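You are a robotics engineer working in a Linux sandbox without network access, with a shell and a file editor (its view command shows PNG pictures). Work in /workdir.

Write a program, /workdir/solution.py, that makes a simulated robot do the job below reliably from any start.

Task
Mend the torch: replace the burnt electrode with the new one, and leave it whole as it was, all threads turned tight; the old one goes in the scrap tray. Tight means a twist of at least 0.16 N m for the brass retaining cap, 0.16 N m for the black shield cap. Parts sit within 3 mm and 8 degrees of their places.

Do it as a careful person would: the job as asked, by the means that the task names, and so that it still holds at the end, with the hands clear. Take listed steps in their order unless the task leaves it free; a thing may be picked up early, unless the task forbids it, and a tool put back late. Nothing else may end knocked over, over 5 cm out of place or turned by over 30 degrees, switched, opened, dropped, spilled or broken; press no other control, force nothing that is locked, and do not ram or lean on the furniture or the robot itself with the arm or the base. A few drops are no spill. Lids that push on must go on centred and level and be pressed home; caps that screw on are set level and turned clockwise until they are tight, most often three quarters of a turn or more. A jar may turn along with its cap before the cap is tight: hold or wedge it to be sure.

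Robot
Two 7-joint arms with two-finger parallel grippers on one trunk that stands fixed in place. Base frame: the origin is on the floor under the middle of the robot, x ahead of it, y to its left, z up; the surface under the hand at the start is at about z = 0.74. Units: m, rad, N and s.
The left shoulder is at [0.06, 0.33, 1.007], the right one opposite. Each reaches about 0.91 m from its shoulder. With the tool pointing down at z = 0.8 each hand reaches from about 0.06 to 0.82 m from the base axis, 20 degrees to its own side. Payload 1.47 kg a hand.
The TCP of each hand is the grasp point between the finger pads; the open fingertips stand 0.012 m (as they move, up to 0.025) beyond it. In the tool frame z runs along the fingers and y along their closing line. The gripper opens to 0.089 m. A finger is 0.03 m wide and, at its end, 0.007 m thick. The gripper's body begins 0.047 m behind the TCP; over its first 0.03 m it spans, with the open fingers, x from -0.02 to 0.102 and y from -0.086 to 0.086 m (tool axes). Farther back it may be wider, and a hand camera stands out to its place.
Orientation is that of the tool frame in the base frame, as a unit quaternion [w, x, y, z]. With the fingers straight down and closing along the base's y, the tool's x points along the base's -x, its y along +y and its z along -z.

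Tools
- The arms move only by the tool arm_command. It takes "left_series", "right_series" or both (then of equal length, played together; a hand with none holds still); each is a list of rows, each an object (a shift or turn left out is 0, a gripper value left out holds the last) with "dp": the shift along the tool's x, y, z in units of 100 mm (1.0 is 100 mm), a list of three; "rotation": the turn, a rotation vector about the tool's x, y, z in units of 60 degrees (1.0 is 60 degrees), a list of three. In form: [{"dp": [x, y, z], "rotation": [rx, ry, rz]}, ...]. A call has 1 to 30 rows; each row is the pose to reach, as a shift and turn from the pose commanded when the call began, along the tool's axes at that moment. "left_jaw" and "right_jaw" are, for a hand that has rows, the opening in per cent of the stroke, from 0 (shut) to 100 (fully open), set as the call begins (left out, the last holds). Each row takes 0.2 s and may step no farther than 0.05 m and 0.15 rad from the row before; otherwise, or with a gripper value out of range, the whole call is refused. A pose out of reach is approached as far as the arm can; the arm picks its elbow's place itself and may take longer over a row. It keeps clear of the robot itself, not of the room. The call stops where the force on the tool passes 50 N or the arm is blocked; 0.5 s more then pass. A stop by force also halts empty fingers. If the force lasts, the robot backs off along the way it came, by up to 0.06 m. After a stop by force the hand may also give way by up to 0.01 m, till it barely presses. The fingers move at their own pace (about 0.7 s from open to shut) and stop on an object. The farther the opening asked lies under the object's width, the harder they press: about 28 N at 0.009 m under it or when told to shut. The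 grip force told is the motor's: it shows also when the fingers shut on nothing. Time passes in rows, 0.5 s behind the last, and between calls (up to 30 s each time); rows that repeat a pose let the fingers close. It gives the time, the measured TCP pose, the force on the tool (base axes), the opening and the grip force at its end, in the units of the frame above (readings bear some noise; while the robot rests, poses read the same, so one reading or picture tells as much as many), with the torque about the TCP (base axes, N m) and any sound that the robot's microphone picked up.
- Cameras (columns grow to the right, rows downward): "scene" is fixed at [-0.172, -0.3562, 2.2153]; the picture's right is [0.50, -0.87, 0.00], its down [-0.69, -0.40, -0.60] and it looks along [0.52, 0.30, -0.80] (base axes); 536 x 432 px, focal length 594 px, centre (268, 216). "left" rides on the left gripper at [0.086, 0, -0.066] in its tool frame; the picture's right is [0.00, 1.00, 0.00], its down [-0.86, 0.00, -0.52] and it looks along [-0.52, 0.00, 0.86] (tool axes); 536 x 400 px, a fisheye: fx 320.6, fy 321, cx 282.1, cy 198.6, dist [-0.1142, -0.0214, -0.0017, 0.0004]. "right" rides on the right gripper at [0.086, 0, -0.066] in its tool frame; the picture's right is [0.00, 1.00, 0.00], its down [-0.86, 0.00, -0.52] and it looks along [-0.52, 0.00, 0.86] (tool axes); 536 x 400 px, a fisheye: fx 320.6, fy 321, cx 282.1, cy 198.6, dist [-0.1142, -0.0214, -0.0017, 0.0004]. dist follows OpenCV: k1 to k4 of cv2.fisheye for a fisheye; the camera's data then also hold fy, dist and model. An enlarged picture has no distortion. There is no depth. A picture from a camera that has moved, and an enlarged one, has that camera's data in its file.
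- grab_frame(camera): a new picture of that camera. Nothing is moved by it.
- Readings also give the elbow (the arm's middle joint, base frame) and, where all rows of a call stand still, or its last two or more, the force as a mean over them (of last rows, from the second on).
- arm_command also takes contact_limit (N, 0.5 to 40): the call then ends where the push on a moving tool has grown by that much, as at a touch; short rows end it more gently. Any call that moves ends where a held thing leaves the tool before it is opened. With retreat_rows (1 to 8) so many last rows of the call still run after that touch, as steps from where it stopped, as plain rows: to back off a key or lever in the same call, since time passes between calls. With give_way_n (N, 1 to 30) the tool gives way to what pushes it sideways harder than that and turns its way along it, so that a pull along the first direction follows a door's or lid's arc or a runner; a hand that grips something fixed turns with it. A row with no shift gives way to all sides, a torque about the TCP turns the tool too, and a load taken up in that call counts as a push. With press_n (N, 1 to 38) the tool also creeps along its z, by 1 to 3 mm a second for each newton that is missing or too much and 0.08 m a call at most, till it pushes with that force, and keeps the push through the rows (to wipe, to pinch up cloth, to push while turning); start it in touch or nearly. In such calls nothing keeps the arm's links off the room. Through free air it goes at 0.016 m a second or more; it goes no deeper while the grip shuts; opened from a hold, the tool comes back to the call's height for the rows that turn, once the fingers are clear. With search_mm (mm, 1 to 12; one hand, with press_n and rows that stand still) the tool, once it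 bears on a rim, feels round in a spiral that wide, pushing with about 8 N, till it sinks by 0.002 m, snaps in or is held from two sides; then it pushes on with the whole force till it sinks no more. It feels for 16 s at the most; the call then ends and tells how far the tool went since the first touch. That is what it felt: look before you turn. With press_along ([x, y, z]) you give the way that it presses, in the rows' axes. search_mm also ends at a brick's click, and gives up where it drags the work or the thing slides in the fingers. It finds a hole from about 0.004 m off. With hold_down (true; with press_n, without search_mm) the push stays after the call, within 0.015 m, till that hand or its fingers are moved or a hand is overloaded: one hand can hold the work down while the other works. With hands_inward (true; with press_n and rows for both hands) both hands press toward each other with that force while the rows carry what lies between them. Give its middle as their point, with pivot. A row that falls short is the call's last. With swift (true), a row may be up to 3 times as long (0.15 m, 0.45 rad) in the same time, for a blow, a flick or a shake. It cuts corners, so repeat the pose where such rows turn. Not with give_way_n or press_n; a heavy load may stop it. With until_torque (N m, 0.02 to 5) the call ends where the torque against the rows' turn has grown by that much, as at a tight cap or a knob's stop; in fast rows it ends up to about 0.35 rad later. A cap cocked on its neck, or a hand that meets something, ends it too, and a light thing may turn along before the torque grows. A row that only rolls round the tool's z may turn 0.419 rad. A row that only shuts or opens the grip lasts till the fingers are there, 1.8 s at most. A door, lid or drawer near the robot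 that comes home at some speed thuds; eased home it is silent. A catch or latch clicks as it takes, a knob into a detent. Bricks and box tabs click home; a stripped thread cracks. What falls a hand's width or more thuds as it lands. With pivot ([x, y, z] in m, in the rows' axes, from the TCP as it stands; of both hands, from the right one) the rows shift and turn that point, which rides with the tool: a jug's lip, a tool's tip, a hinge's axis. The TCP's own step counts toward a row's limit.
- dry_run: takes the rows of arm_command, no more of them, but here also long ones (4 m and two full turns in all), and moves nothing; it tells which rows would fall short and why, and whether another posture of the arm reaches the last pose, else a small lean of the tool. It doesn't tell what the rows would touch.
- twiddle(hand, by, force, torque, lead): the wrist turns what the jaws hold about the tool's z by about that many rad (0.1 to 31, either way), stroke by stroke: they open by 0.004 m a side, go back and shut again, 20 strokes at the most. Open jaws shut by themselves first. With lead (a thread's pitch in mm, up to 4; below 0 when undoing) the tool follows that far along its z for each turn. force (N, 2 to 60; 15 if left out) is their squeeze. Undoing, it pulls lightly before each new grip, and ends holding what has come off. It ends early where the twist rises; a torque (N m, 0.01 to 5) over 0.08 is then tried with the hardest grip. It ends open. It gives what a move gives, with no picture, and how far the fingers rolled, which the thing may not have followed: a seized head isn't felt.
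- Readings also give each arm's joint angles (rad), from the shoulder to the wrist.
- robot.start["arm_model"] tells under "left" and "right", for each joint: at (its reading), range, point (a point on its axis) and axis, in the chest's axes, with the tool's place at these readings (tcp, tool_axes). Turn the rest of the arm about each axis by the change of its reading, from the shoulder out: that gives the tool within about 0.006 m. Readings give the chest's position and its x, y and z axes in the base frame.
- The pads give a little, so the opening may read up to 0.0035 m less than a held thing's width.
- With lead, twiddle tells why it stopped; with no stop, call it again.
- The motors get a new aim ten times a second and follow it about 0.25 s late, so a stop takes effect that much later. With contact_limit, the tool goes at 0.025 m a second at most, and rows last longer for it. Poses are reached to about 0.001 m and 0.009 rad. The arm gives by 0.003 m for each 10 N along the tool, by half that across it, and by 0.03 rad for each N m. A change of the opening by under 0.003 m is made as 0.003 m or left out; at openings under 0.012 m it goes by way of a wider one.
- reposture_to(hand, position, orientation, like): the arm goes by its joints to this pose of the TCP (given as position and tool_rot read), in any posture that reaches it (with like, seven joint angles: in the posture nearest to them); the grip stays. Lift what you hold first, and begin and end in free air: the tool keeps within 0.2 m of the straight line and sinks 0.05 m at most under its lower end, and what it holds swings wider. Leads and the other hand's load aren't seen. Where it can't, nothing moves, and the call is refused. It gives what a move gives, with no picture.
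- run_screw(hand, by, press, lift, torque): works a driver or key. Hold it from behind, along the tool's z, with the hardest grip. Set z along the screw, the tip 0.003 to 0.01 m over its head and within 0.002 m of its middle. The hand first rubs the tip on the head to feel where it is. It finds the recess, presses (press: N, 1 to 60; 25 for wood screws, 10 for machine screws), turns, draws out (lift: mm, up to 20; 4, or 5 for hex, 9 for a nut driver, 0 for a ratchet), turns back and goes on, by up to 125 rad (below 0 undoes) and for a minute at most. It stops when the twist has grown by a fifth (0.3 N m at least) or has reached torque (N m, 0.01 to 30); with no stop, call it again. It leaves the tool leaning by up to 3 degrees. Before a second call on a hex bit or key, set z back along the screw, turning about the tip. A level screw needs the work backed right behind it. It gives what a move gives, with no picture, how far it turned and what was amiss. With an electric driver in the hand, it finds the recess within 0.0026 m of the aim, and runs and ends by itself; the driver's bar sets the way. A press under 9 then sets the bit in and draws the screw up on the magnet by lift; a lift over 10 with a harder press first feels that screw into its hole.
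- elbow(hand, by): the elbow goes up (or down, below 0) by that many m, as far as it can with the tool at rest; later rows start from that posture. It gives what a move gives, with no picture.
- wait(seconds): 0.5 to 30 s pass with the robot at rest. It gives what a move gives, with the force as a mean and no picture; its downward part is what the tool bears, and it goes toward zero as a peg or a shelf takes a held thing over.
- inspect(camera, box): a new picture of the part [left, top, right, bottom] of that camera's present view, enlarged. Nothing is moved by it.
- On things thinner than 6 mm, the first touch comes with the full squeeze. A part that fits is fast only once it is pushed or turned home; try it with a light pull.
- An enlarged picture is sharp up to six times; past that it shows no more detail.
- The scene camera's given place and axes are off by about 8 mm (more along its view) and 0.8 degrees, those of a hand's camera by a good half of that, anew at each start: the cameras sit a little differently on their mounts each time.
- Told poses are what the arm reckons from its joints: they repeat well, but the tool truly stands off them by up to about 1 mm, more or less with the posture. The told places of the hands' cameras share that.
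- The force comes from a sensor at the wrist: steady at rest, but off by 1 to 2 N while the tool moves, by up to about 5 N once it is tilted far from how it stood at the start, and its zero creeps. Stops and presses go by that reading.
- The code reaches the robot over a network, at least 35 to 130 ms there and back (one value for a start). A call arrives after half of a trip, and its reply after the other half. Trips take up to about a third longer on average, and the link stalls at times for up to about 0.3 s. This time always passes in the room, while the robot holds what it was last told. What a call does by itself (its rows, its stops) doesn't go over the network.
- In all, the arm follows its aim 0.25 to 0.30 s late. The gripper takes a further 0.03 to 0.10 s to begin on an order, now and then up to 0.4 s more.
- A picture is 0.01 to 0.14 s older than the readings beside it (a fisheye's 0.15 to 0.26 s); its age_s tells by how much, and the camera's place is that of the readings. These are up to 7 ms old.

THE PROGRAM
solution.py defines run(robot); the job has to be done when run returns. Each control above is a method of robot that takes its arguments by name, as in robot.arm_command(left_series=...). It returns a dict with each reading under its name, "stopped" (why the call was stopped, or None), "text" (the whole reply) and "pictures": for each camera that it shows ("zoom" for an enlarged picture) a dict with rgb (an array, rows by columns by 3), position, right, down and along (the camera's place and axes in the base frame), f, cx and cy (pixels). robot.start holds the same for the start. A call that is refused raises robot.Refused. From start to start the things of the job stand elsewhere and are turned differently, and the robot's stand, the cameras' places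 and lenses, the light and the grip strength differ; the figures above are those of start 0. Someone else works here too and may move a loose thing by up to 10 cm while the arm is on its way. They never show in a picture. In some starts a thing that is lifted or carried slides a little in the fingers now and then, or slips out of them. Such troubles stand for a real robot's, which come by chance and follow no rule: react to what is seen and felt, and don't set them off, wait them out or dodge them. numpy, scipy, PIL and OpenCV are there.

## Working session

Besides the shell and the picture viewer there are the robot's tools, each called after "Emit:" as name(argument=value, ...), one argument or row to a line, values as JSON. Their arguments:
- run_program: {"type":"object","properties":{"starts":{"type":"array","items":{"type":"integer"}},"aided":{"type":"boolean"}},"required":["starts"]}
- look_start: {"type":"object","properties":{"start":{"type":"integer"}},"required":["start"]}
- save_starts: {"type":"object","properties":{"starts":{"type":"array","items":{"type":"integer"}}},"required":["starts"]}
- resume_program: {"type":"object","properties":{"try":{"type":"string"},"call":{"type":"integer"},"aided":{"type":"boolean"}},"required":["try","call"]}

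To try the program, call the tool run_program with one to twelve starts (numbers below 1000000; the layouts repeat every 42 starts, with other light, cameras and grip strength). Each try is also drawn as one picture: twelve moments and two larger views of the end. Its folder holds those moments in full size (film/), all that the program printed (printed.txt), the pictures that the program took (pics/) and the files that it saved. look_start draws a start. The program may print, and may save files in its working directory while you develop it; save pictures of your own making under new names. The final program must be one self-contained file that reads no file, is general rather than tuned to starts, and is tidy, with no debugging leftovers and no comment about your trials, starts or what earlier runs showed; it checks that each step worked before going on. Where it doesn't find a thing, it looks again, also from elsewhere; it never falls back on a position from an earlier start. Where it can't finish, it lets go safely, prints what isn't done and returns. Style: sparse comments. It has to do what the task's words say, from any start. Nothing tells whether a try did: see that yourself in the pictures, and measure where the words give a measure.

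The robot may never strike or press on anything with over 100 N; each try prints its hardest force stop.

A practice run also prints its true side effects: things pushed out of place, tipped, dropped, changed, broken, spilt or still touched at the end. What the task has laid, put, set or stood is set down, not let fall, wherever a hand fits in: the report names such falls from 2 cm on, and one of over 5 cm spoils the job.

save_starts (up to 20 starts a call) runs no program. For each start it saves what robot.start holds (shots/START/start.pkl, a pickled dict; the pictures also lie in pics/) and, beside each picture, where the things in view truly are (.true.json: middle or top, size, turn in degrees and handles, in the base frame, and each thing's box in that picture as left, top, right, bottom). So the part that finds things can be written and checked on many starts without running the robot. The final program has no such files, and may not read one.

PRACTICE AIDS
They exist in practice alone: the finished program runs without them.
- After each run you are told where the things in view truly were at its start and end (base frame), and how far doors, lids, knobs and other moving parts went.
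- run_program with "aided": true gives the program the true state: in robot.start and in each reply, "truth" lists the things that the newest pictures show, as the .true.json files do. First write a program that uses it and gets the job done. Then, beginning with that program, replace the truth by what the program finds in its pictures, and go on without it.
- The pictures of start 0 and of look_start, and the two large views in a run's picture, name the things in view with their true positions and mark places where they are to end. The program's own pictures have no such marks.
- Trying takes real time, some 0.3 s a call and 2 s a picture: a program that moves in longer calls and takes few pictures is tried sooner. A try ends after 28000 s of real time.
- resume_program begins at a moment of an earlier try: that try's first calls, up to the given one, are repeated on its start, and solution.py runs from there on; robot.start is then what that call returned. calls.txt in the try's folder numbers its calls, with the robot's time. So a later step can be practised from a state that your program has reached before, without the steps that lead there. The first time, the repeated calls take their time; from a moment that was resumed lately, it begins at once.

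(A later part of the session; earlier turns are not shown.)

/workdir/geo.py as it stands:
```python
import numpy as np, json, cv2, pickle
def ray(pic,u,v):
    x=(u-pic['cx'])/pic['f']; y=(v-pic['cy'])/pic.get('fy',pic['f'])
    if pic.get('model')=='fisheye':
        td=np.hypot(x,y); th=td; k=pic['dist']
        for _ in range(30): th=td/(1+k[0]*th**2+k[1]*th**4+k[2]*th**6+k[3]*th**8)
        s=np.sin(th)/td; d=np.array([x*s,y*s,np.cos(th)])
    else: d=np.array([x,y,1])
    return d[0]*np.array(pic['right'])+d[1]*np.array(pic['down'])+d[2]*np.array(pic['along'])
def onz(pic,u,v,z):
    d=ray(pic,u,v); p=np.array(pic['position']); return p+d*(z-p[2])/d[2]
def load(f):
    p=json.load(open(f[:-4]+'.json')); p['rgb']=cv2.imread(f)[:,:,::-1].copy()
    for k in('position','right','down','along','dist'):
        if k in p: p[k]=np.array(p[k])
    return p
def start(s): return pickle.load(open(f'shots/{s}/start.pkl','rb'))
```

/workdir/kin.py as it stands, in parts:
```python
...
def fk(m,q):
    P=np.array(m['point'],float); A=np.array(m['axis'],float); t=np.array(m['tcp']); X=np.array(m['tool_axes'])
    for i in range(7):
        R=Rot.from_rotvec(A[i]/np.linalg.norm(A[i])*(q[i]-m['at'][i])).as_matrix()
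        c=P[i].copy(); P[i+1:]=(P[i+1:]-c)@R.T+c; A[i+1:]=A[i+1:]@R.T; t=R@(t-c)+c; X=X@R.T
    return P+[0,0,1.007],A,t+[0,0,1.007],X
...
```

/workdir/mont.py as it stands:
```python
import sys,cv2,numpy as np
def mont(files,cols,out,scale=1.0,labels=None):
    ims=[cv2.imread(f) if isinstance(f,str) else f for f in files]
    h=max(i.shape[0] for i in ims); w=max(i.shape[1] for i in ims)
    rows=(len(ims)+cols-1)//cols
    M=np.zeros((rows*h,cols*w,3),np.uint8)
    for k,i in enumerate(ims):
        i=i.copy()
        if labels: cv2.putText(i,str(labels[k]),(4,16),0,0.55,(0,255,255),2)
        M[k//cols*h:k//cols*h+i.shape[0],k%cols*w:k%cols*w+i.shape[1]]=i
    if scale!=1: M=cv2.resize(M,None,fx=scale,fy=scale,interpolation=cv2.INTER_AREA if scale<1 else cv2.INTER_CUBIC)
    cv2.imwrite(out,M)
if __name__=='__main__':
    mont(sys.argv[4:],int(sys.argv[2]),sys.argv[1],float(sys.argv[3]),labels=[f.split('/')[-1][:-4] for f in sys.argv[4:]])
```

View /workdir/v/a.png

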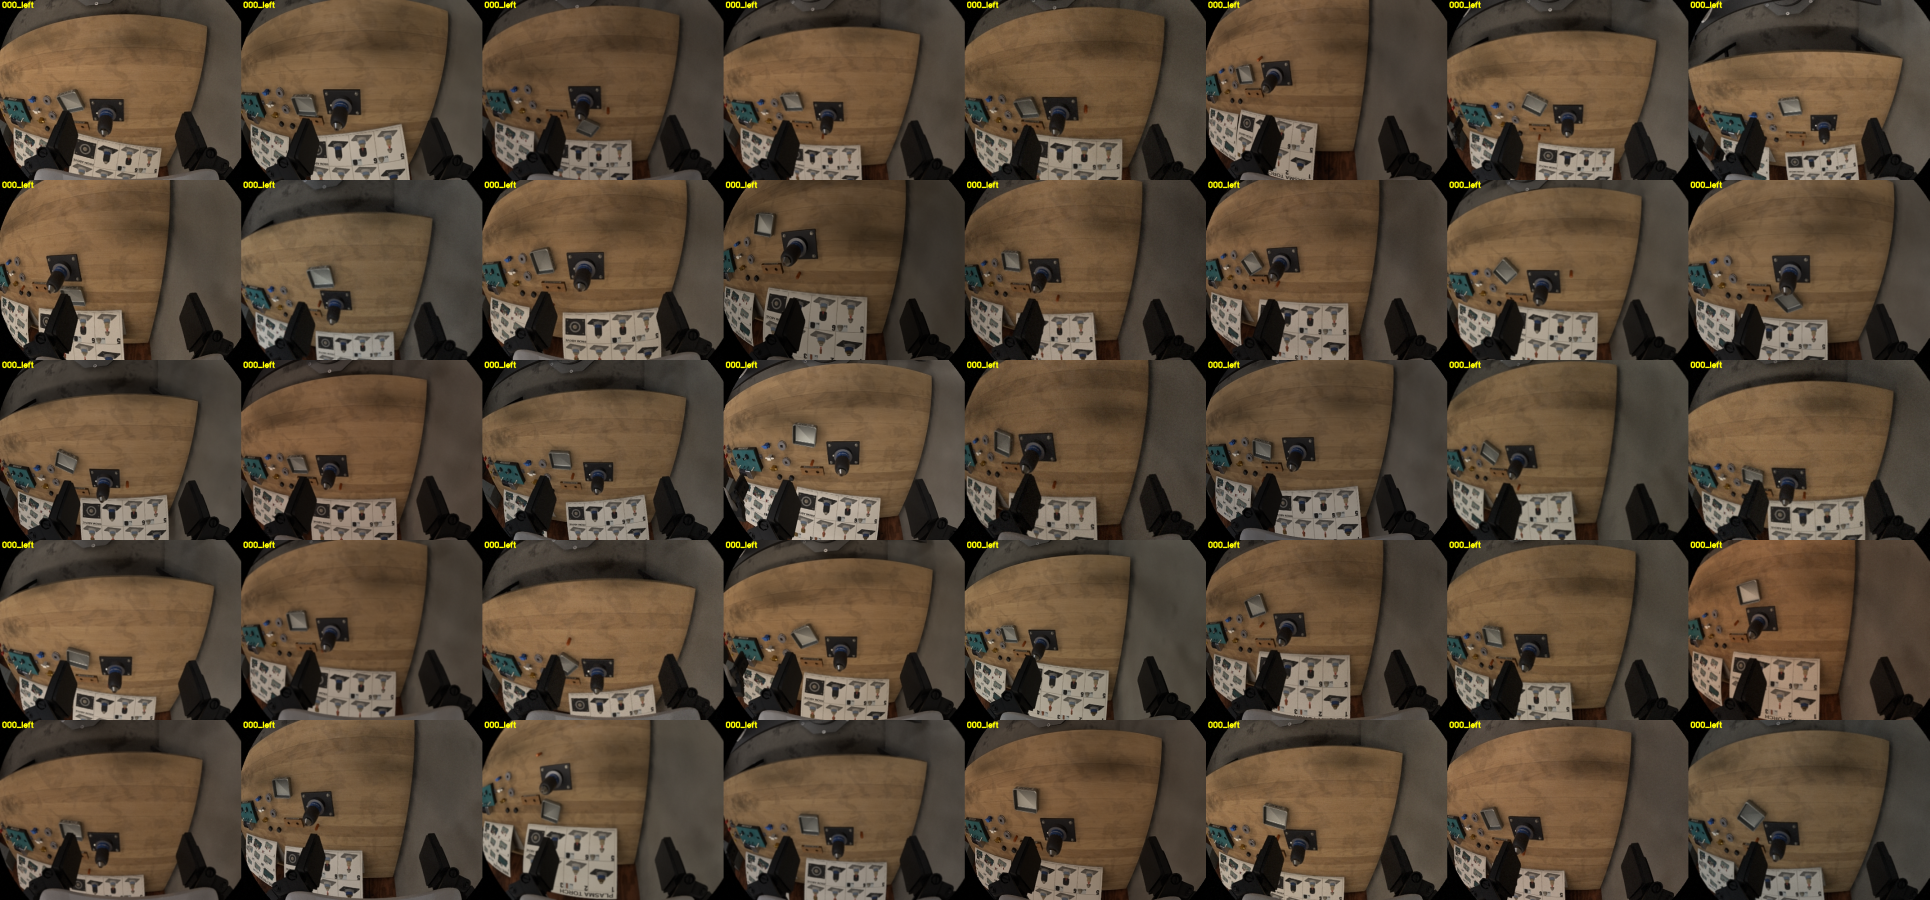

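```bash
cd /workdir && python3 -c "
import pickle,numpy as np
from kin import *
from geo import start
m=start(17)['arm_model']['left']; print(m)
print(start(17).keys())
D=pickle.load(open('runs/019_start17/data.pkl','rb')); L=D['log']
def jac(q):
    P,A,t,X=fk(m,q); return np.vstack([np.cross(A,t-P).T,A.T]),t,X
def sim(q,q1,W):
    J,t0,X0=jac(q); _,t1,X1=jac(q1); 
    w=Rot.from_matrix(X1.T@X0).as_rotvec()
    if abs(w[2])>0.5 and np.sign(w[2])!=np.sign(q1[6]-q[6]): w=w-2*np.pi*w/np.linalg.norm(w)
    q=q.copy()
    for f in np.linspace(0,1,41)[1:]:
        for _ in range(2):
            J,t,X=jac(q); e=np.r_[t0+(t1-t0)*f-t,Rot.from_matrix(Rot.from_rotvec(w*f).as_matrix()@X0.T@X).as_rotvec()]
            q+=W*(np.linalg.pinv(J*W)@e)
    return q
for i in range(1,80):
    q0,q1=L[i-1]['q'],L[i]['q']
    if np.abs(q1-q0).max()<0.2: continue
    q=sim(q0,q1,np.ones(7)); print(i,q1,(q1-q0)[[0,2]],(q-q1)[[0,2]], L[i]['elbow'],fk(m,q1)[0][3])
"
```

```text
{'at': [-0.96569, -0.85556, 0.61942, 2.14902, 0.45937, 1.72613, 2.68938], 'range': [[-3.05433, 3.05433], [-2.02458, 2.05949], [-3.05433, 3.05433], [-0.05236, 3.15905], [-3.05433, 3.05433], [-1.65806, 3.10669], [-3.05433, 3.05433]], 'point': [[0.06, 0.33, 0.0], [0.06, 0.33, 0.0], [-0.0658, 0.1481, 0.1922], [-0.0248, 0.1538, 0.2244], [0.2849, 0.2656, 0.3465], [0.2849, 0.2656, 0.3465], [0.3534, 0.2988, 0.2496]], 'axis': [[0.0, 0.0, -1.0], [-0.8225, 0.5688, 0.0], [0.4294, 0.6209, -0.6558], [-0.453, 0.7763, 0.4383], [-0.8889, -0.4306, -0.1562], [-0.436, 0.9, 0.0005], [-0.0011, -0.0011, 1.0]], 'slides': [False, False, False, False, False, False, False], 'tcp': [0.3536, 0.299, 0.0998], 'tool_axes': [[-1.0, 0.001, -0.0011], [0.001, 1.0, 0.0011], [0.0011, 0.0011, -1.0]]}
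dict_keys(['stopped', 'text', 't', 'left_position', 'left_tool_rot', 'left_force', 'left_wrist_torque', 'left_gripper_width', 'left_gripper_force', 'left_joint angles', 'left_elbow', 'right_position', 'right_tool_rot', 'right_force', 'right_wrist_torque', 'right_gripper_width', 'right_gripper_force', 'right_joint angles', 'right_elbow', 'chest position', 'chest axes', 'pictures', 'arm_model'])
1 [ 0.609  0.513 -0.281  1.267  0.009  1.056  0.384] [ 0.222 -0.234] [-0.291  0.415] [0.222, 0.234, 1.2381] [0.222 0.235 1.238]
2 [ 0.721  0.34  -0.511  1.497  0.168  1.344  1.768] [ 0.112 -0.23 ] [ 0.012 -0.015] [0.183, 0.2561, 1.2679] [0.183 0.256 1.268]
3 [ 0.831  0.454 -0.621  1.731  0.3    1.054  2.463] [ 0.11 -0.11] [-0.022  0.028] [0.195, 0.2279, 1.252] [0.195 0.227 1.252]
4 [ 0.606  0.433 -0.347  1.604  0.154  1.133  1.009] [-0.225  0.274] [ 0.016 -0.02 ] [0.2079, 0.249, 1.252] [0.208 0.249 1.252]
5 [ 0.391  0.382 -0.098  1.74   0.04   1.021 -0.508] [-0.215  0.249] [ 0.018 -0.021] [0.208, 0.2749, 1.259] [0.208 0.275 1.259]
6 [ 0.225  0.29   0.07   1.782 -0.024  1.068 -2.051] [-0.166  0.168] [-0.026  0.029] [0.1899, 0.2961, 1.2729] [0.19  0.297 1.273]
7 [ 0.188  0.382  0.134  1.742 -0.059  1.021 -2.449] [-0.037  0.064] [ 0.004 -0.005] [0.214, 0.294, 1.2589] [0.213 0.294 1.259]
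10 [ 0.991  0.649 -0.812  1.785  0.565  0.953  2.384] [ 0.804 -0.945] [-0.007  0.009] [0.205, 0.1778, 1.218] [0.205 0.179 1.219]
12 [ 0.187  0.483  0.134  1.812 -0.084  0.852 -2.436] [-0.804  0.944] [ 0.008 -0.009] [0.2379, 0.289, 1.242] [0.238 0.289 1.242]
14 [ 0.995  0.649 -0.817  1.784  0.571  0.96   2.382] [ 0.808 -0.951] [-0.014  0.019] [0.204, 0.178, 1.219] [0.204 0.178 1.219]
16 [ 0.206  0.478  0.11   1.813 -0.072  0.85  -2.447] [-0.787  0.927] [-0.004  0.005] [0.2358, 0.287, 1.2431] [0.236 0.287 1.243]
18 [ 1.     0.648 -0.824  1.787  0.571  0.96   2.382] [ 0.792 -0.934] [-0.002  0.003] [0.2029, 0.1779, 1.2189] [0.203 0.178 1.219]
21 [ 0.197  0.478  0.124  1.81  -0.079  0.857 -2.438] [-0.801  0.946] [ 0.013 -0.015] [0.2361, 0.2881, 1.2429] [0.236 0.288 1.243]
23 [ 0.995  0.644 -0.82   1.78   0.565  0.969  2.386] [ 0.798 -0.942] [-0.011  0.015] [0.2041, 0.179, 1.2201] [0.204 0.179 1.22 ]
26 [ 0.513  0.384 -0.241  1.726  0.103  1.044 -1.33 ] [-0.518  0.646] [-0.003  0.004] [0.2031, 0.2641, 1.2599] [0.203 0.264 1.26 ]
27 [ 0.438 -0.082 -0.316  2.313 -0.031  0.909 -1.428] [-0.075 -0.075] [ 0.013 -0.013] [0.09, 0.334, 1.303] [0.09  0.334 1.303]
28 [ 0.414  0.188 -0.29   2.419  0.105  0.546 -1.531] [-0.024  0.026] [ 0.011 -0.01 ] [0.1611, 0.3019, 1.285] [0.161 0.302 1.285]
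33 [ 0.471  0.387 -0.19   1.737  0.086  1.028 -1.321] [0.057 0.101] [ 0.012 -0.014] [0.206, 0.2669, 1.259] [0.206 0.267 1.259]
37 [ 0.471 -0.031 -0.182  2.264 -0.007  0.906 -1.276] [ 0.01  -0.002] [ 0.013 -0.013] [0.102, 0.3191, 1.3009] [0.102 0.319 1.301]
38 [ 0.511  0.239 -0.215  2.368  0.099  0.538 -1.354] [ 0.04  -0.033] [-0.051  0.05 ] [0.1701, 0.2811, 1.2789] [0.169 0.281 1.28 ]
42 [ 0.508 -0.019 -0.218  2.267 -0.005  0.894 -1.278] [-0.003  0.004] [ 0.009 -0.009] [0.105, 0.3178, 1.3009] [0.105 0.318 1.301]
43 [ 0.386  0.386 -0.091  1.735  0.035  1.026 -2.508] [-0.122  0.127] [ 0.018 -0.02 ] [0.209, 0.2751, 1.259] [0.209 0.275 1.259]
46 [ 1.143  0.768 -1.037  1.765  0.756  1.061  2.274] [ 0.733 -0.918] [-0.002  0.004] [0.1929, 0.1459, 1.1989] [0.194 0.146 1.199]
48 [ 0.414  0.471 -0.122  1.806  0.07   0.869 -2.534] [-0.729  0.915] [-0.001  0.001] [0.227, 0.2641, 1.245] [0.227 0.264 1.244]
50 [ 1.148  0.77  -1.042  1.766  0.757  1.063  2.278] [ 0.734 -0.92 ] [-0.002  0.003] [0.1929, 0.145, 1.199] [0.193 0.145 1.199]
52 [ 0.389  0.466 -0.094  1.81   0.051  0.866 -2.522] [-0.752  0.944] [ 0.023 -0.026] [0.2269, 0.267, 1.2451] [0.227 0.267 1.245]
54 [ 1.148  0.764 -1.04   1.766  0.75   1.063  2.279] [ 0.757 -0.946] [-0.017  0.027] [0.1921, 0.1461, 1.1999] [0.192 0.146 1.2  ]
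57 [ 0.384  0.463 -0.087  1.81   0.047  0.866 -2.524] [-0.763  0.951] [ 0.029 -0.033] [0.2259, 0.2679, 1.246] [0.226 0.268 1.246]
59 [ 1.145  0.763 -1.037  1.761  0.742  1.063  2.285] [ 0.761 -0.95 ] [-0.019  0.031] [0.1929, 0.1469, 1.2] [0.193 0.147 1.2  ]
62 [ 0.674  0.408 -0.429  1.726  0.188  1.049 -1.389] [-0.504  0.681] [-0.004  0.005] [0.1989, 0.2471, 1.2569] [0.199 0.247 1.257]
63 [ 0.361  0.061  0.082  2.161 -0.003  0.922 -1.129] [-0.313  0.511] [ 0.483 -0.489] [0.1241, 0.3011, 1.296] [0.124 0.301 1.296]
64 [ 0.361  0.295  0.082  2.26  -0.038  0.588 -1.105] [0. 0.] [ 0.008 -0.008] [0.185, 0.2778, 1.2721] [0.185 0.278 1.272]
68 [ 0.34   0.063  0.103  2.169 -0.005  0.909 -1.129] [-0.013  0.01 ] [ 0.007 -0.007] [0.1252, 0.3009, 1.2959] [0.125 0.301 1.296]
69 [ 0.257  0.38   0.052  1.74  -0.019  1.023 -1.25 ] [-0.083 -0.051] [ 0.006 -0.007] [0.211, 0.2869, 1.2599] [0.211 0.287 1.26 ]
73 [ 0.422  0.176  0.168  2.019 -0.042  0.949 -0.956] [0.171 0.109] [ 0.008 -0.008] [0.1502, 0.2801, 1.2862] [0.15  0.28  1.286]
74 [ 0.429  0.367  0.155  2.11  -0.098  0.672 -0.918] [ 0.007 -0.013] [ 0.007 -0.007] [0.1961, 0.2589, 1.262] [0.196 0.259 1.262]
79 [ 0.262  0.382  0.052  1.738 -0.028  1.023 -1.244] [-0.181 -0.093] [ 0.006 -0.007] [0.2119, 0.2871, 1.2591] [0.212 0.286 1.259]
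```

```bash
cd /workdir && cat > layouts.py <<'E'
import json,numpy as np,glob
def things(s):
    t={}
    for f in glob.glob(f'shots/{s}/pics/*.true.json'):
        for x in json.load(open(f))['things']: t.setdefault(x['name'],x)
    return t
if __name__=='__main__':
  for s in range(42):
    t=things(s); T=np.array(t['black shield cap']['centre'][:2]); 
    if 'new electrode' not in t: print(s,T,'no electrode in view'); continue
    E=np.array(t['new electrode']['centre'][:2]); Y=np.array(t['scrap tray']['centre'][:2])
    near=sorted((np.linalg.norm(np.array(x['centre'][:2])-E),n) for n,x in t.items() if 'centre' in x and n not in('new electrode','torch shield'))[:2]
    print(s,T,'E-T',(E-T).round(3),'L %.3f R %.3f'%(np.linalg.norm(E-[.06,.33]),np.linalg.norm(E-[.06,-.33])),'tray',(Y-T).round(2),'L %.3f'%np.linalg.norm(Y-[.06,.33]),[(round(d,3),n) for d,n in near])
E
python3 layouts.py | sed 's/np.float64//g'; ls runs/019_start17 runs/019_start17/film
```

```text
0 [0.65 0.16] E-T [ 0.04  -0.172] L 0.717 R 0.706 tray [-0.04 -0.13] L 0.626 [((0.091), 'scrap tray'), ((0.11), 'drive roll')]
1 [0.6  0.21] E-T [0.076 0.   ] L 0.628 R 0.819 tray [ 0.01 -0.14] L 0.607 [((0.076), 'black shield cap'), ((0.157), 'scrap tray')]
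runs/019_start17:
calls.txt
data.pkl
film
film.png
pics
printed.txt
solution.py

runs/019_start17/film:
00_0s.png
01_26s.png
02_43s.png
03_69s.png
04_92s.png
05_117s.png
06_141s.png
07_175s.png
08_220s.png
09_278s.png
10_327s.png
11_386s.pngTraceback (most recent call last):
  File "/workdir/layouts.py", line 11, in <module>
    E=np.array(t['new electrode']['centre'][:2]); Y=np.array(t['scrap tray']['centre'][:2])
                                                             ~^^^^^^^^^^^^^^
KeyError: 'scrap tray'
```

```bash
cd /workdir && sed -i "s/Y=np.array(t\['scrap tray'\]\['centre'\]\[:2\])/Y=np.array(t['scrap tray']['centre'][:2]) if 'scrap tray' in t else T*np.nan/" layouts.py && python3 layouts.py | sed 's/np.float64//g'
```

```text
0 [0.65 0.16] E-T [ 0.04  -0.172] L 0.717 R 0.706 tray [-0.04 -0.13] L 0.626 [((0.091), 'scrap tray'), ((0.11), 'drive roll')]
1 [0.6  0.21] E-T [0.076 0.   ] L 0.628 R 0.819 tray [ 0.01 -0.14] L 0.607 [((0.076), 'black shield cap'), ((0.157), 'scrap tray')]
2 [0.6  0.16] E-T [0.049 0.086] L 0.595 R 0.824 tray [nan nan] L nan [((0.099), 'black shield cap'), ((0.346), 'drive roll')]
3 [0.65 0.21] E-T [ 0.141 -0.041] L 0.749 R 0.885 tray [nan nan] L nan [((0.147), 'black shield cap'), ((0.275), 'drive roll')]
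4 [0.6  0.16] E-T [-0.013  0.088] L 0.533 R 0.782 tray [-0.01 -0.13] L 0.610 [((0.089), 'black shield cap'), ((0.218), 'scrap tray')]
5 [0.6  0.16] E-T [-0.072 -0.054] L 0.519 R 0.640 tray [-0.01 -0.15] L 0.620 [((0.09), 'black shield cap'), ((0.117), 'scrap tray')]
6 [0.65 0.16] E-T [ 0.141 -0.146] L 0.796 R 0.808 tray [-0.06 -0.13] L 0.611 [((0.198), 'brass wire guide'), ((0.2), 'scrap tray')]
7 [0.7  0.26] E-T [ 0.141 -0.103] L 0.800 R 0.920 tray [-0.1  -0.14] L 0.577 [((0.175), 'black shield cap'), ((0.232), 'drive roll')]
8 [0.6  0.21] E-T [ 0.094 -0.269] L 0.744 R 0.689 tray [0.11 0.01] L 0.663 [((0.1), 'white wire guide'), ((0.136), 'drive roll')]
9 [0.7  0.21] E-T [ 0.009 -0.071] L 0.677 R 0.801 tray [-0.12 -0.04] L 0.545 [((0.072), 'black shield cap'), ((0.132), 'scrap tray')]
10 [0.55 0.16] E-T [ 0.189 -0.165] L 0.757 R 0.753 tray [-0.03 -0.15] L 0.564 [((0.101), 'black roll knob'), ((0.203), 'brass wire guide')]
11 [0.55 0.16] E-T [ 0.107 -0.017] L 0.626 R 0.762 tray [-0.09 -0.13] L 0.495 [((0.108), 'black shield cap'), ((0.228), 'scrap tray')]
12 [0.65 0.16] E-T [0.12  0.038] L 0.722 R 0.885 tray [-0.05 -0.14] L 0.622 [((0.126), 'black shield cap'), ((0.243), 'scrap tray')]
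13 [0.55 0.16] E-T [ 0.097 -0.039] L 0.623 R 0.740 tray [ 0.   -0.14] L 0.583 [((0.105), 'black shield cap'), ((0.139), 'scrap tray')]
14 [0.6  0.26] E-T [-0.045  0.101] L 0.496 R 0.850 tray [-0.05 -0.15] L 0.537 [((0.111), 'black shield cap'), ((0.25), 'scrap tray')]
15 [0.55 0.16] E-T [ 0.118 -0.107] L 0.668 R 0.719 tray [ 0.13 -0.02] L 0.653 [((0.086), 'scrap tray'), ((0.159), 'black shield cap')]
16 [0.7  0.16] E-T [0.017 0.09 ] L 0.662 R 0.876 tray [-0.09 -0.15] L 0.636 [((0.092), 'black shield cap'), ((0.263), 'scrap tray')]
17 [0.6  0.16] E-T [0.097 0.022] L 0.654 R 0.817 tray [-0.01 -0.15] L 0.618 [((0.099), 'black shield cap'), ((0.203), 'scrap tray')]
18 [0.65 0.26] E-T [ 0.014 -0.111] L 0.631 R 0.771 tray [-0.07 -0.15] L 0.568 [((0.09), 'scrap tray'), ((0.112), 'black shield cap')]
19 [0.55 0.16] E-T [ 0.036 -0.125] L 0.603 R 0.640 tray [-0.09 -0.14] L 0.508 [((0.121), 'scrap tray'), ((0.13), 'black shield cap')]
20 [0.55 0.16] E-T [0.147 0.038] L 0.651 R 0.827 tray [-0.03 -0.14] L 0.556 [((0.152), 'black shield cap'), ((0.245), 'scrap tray')]
21 [0.55 0.16] E-T [ 0.161 -0.204] L 0.751 R 0.711 tray [-0.01 -0.16] L 0.585 [((0.053), 'black roll knob'), ((0.155), 'brass wire guide')]
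22 [0.65 0.26] E-T [ 0.154 -0.047] L 0.753 R 0.921 tray [-0.02 -0.15] L 0.606 [((0.161), 'black shield cap'), ((0.202), 'scrap tray')]
23 [0.7  0.21] E-T [0.075 0.05 ] L 0.718 R 0.927 tray [nan nan] L nan [((0.09), 'black shield cap')]
24 [0.7  0.21] E-T [ 0.101 -0.036] L 0.757 R 0.896 tray [-0.04 -0.14] L 0.652 [((0.107), 'black shield cap'), ((0.179), 'scrap tray')]
25 [0.55 0.16] E-T [ 0.083 -0.05 ] L 0.614 R 0.722 tray [-0.05 -0.14] L 0.540 [((0.097), 'black shield cap'), ((0.158), 'scrap tray')]
26 [0.7  0.21] E-T [-0.139 -0.089] L 0.543 R 0.674 tray [nan nan] L nan [((0.165), 'black shield cap'), ((0.187), 'drive roll')]
27 [0.6  0.16] E-T [ 0.101 -0.011] L 0.666 R 0.800 tray [-0.05 -0.14] L 0.574 [((0.102), 'black shield cap'), ((0.201), 'scrap tray')]
28 [0.7  0.26] E-T [ 0.013 -0.095] L 0.674 R 0.819 tray [nan nan] L nan [((0.096), 'black shield cap')]
29 [0.6  0.26] E-T [-0.011 -0.118] L 0.561 R 0.709 tray [-0.09 -0.13] L 0.491 [((0.082), 'scrap tray'), ((0.119), 'black shield cap')]
30 [0.7  0.26] E-T [ 0.09  -0.217] L 0.784 R 0.820 tray [nan nan] L nan [((0.179), 'blue wire guide'), ((0.235), 'black shield cap')]
31 [0.55 0.16] E-T [ 0.005 -0.116] L 0.572 R 0.620 tray [-0.11 -0.03] L 0.428 [((0.116), 'black shield cap'), ((0.139), 'drive roll')]
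32 [0.7  0.26] E-T [ 0.204 -0.103] L 0.862 R 0.974 tray [-0.06 -0.12] L 0.608 [((0.229), 'black shield cap'), ((0.268), 'scrap tray')]
33 [0.6  0.21] E-T [ 0.094 -0.017] L 0.649 R 0.822 tray [-0.08 -0.14] L 0.530 [((0.096), 'black shield cap'), ((0.216), 'scrap tray')]
34 [0.55 0.16] E-T [-0.101 -0.052] L 0.448 R 0.586 tray [nan nan] L nan [((0.114), 'black shield cap'), ((0.205), 'drive roll')]
35 [0.65 0.16] E-T [-0.02   0.092] L 0.575 R 0.815 tray [-0.07 -0.12] L 0.595 [((0.094), 'black shield cap'), ((0.213), 'scrap tray')]
36 [0.65 0.21] E-T [ 0.045 -0.197] L 0.710 R 0.722 tray [-0.13 -0.09] L 0.510 [((0.099), 'drive roll'), ((0.136), 'white wire guide')]
37 [0.7  0.21] E-T [-0.017 -0.089] L 0.657 R 0.769 tray [-0.11 -0.07] L 0.561 [((0.091), 'black shield cap'), ((0.098), 'scrap tray')]
38 [0.7  0.16] E-T [ 0.115 -0.032] L 0.782 R 0.883 tray [-0.04 -0.14] L 0.673 [((0.119), 'black shield cap'), ((0.189), 'scrap tray')]
39 [0.65 0.16] E-T [ 0.032 -0.101] L 0.678 R 0.734 tray [-0.08 -0.1 ] L 0.576 [((0.106), 'black shield cap'), ((0.111), 'scrap tray')]
40 [0.55 0.16] E-T [0.112 0.011] L 0.623 R 0.783 tray [-0.08 -0.15] L 0.516 [((0.113), 'black shield cap'), ((0.251), 'scrap tray')]
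41 [0.6  0.26] E-T [ 0.024 -0.145] L 0.604 R 0.718 tray [-0.13 -0.05] L 0.430 [((0.121), 'drive roll'), ((0.147), 'black shield cap')]
```

View /workdir/runs/019_start17/film.png

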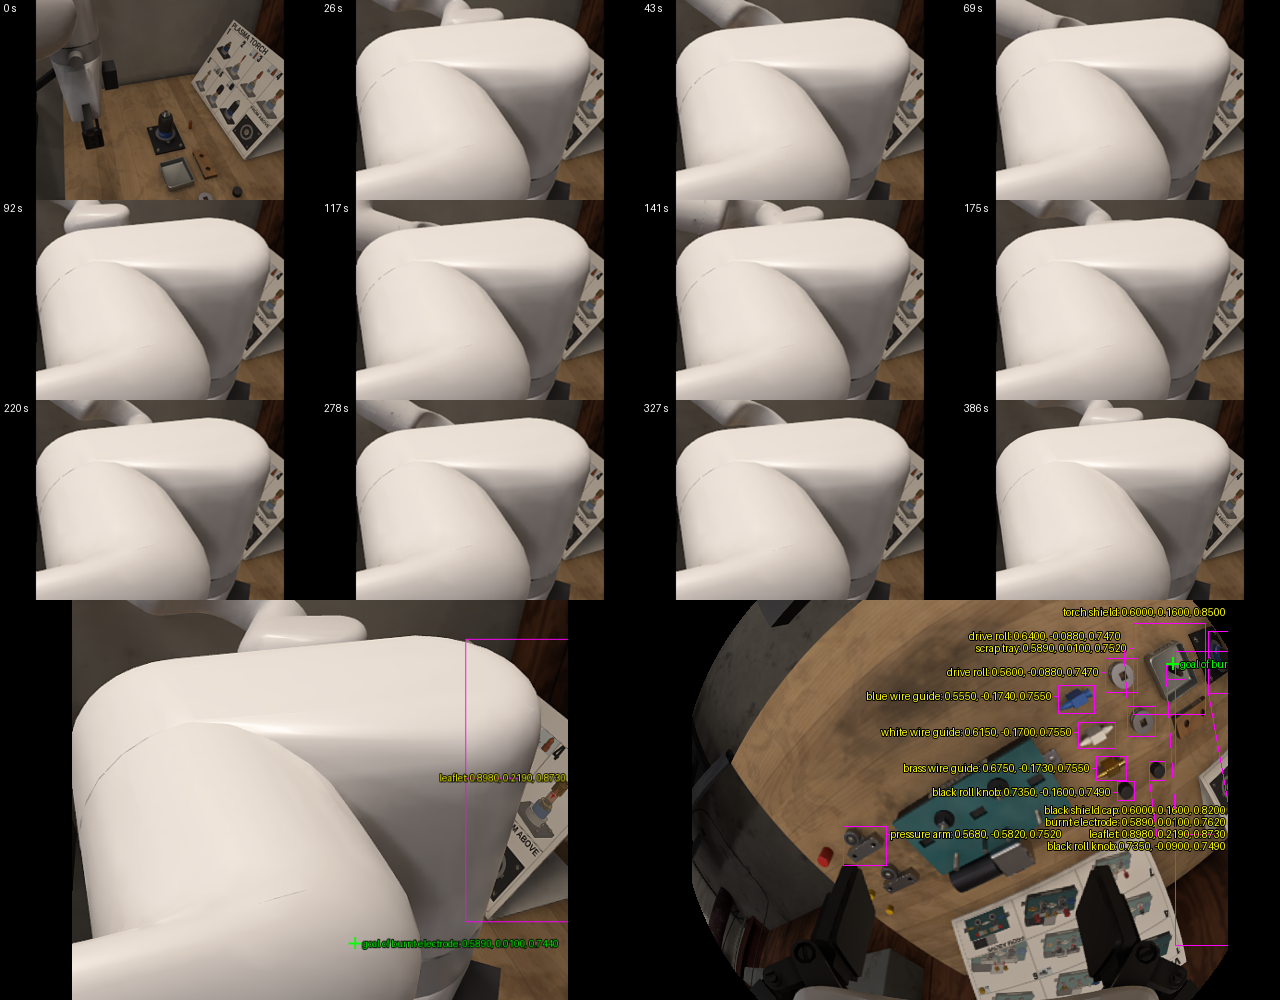

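```bash
cd /workdir && python3 mont.py v/a.png 4 0.9 $(for s in 0 3 5 7 9 11 17 19 23 31 32 34; do echo shots/$s/pics/000_scene.png; done); python3 -c "
from geo import start
import numpy as np
for s in range(0,42,3):
    st=start(s); print(s,st['right_position'],st['right_elbow'],np.round(st['right_joint angles'],1),st['left_position'])"
```

```text
0 [0.3804, -0.0935, 1.1238] [0.049, -0.3538, 1.3039] [ 0.8 -0.3 -0.2  1.9 -0.   1.5 -2.5] [0.4028, 0.2279, 1.0721]
3 [0.3839, -0.0795, 1.1319] [0.055, -0.3389, 1.3041] [ 0.7 -0.2 -0.1  1.8 -0.   1.6 -2.5] [0.3561, 0.2948, 1.1268]
6 [0.4396, -0.1459, 1.0497] [0.093, -0.3959, 1.2952] [ 1.5 -0.3 -0.9  2.  -0.3  1.4 -2.5] [0.3451, 0.1853, 1.1296]
9 [0.3871, -0.0639, 1.0799] [0.0539, -0.331, 1.305] [ 0.6 -0.2  0.   1.9  0.   1.4 -2.5] [0.3981, 0.3305, 1.0885]
12 [0.4845, -0.0916, 1.0907] [0.114, -0.3011, 1.2981] [ 0.4  0.   0.2  1.7 -0.   1.5 -2.6] [0.4694, 0.3345, 1.108]
15 [0.382, -0.087, 1.0885] [0.048, -0.351, 1.304] [ 0.8 -0.3 -0.1  2.  -0.   1.4 -2.5] [0.3981, 0.2346, 1.0813]
18 [0.3884, -0.0454, 1.0666] [0.0641, -0.3228, 1.3051] [ 0.6 -0.2  0.1  1.9  0.   1.4 -2.4] [0.3511, 0.3011, 1.1325]
21 [0.3798, -0.095, 1.0754] [0.0429, -0.357, 1.3029] [ 0.8 -0.3 -0.1  2.  -0.   1.4 -2.5] [0.3653, 0.2845, 1.1171]
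24 [0.3897, -0.0344, 1.0619] [0.07, -0.317, 1.3039] [ 0.6 -0.1  0.1  1.9  0.   1.4 -2.4] [0.3874, 0.2535, 1.0648]
27 [0.3893, -0.0422, 1.0653] [0.065, -0.3211, 1.3039] [ 0.6 -0.1  0.1  1.9  0.   1.4 -2.4] [0.3381, 0.1976, 1.111]
30 [0.3848, -0.0731, 1.1152] [0.0541, -0.335, 1.305] [ 0.7 -0.2 -0.   1.8 -0.   1.5 -2.5] [0.4839, 0.4066, 1.0697]
33 [0.4622, -0.0227, 1.1337] [0.1361, -0.2802, 1.2901] [ 0.5  0.1  0.2  1.4 -0.   1.6 -2.5] [0.4481, 0.4002, 1.102]
36 [0.3876, -0.0609, 1.0923] [0.056, -0.328, 1.305] [ 0.6 -0.2  0.1  1.9  0.   1.4 -2.5] [0.4229, 0.3258, 1.0629]
39 [0.3854, -0.0695, 1.0546] [0.052, -0.3371, 1.3042] [ 0.7 -0.2 -0.   2.  -0.   1.3 -2.5] [0.4197, 0.2769, 1.0484]
```

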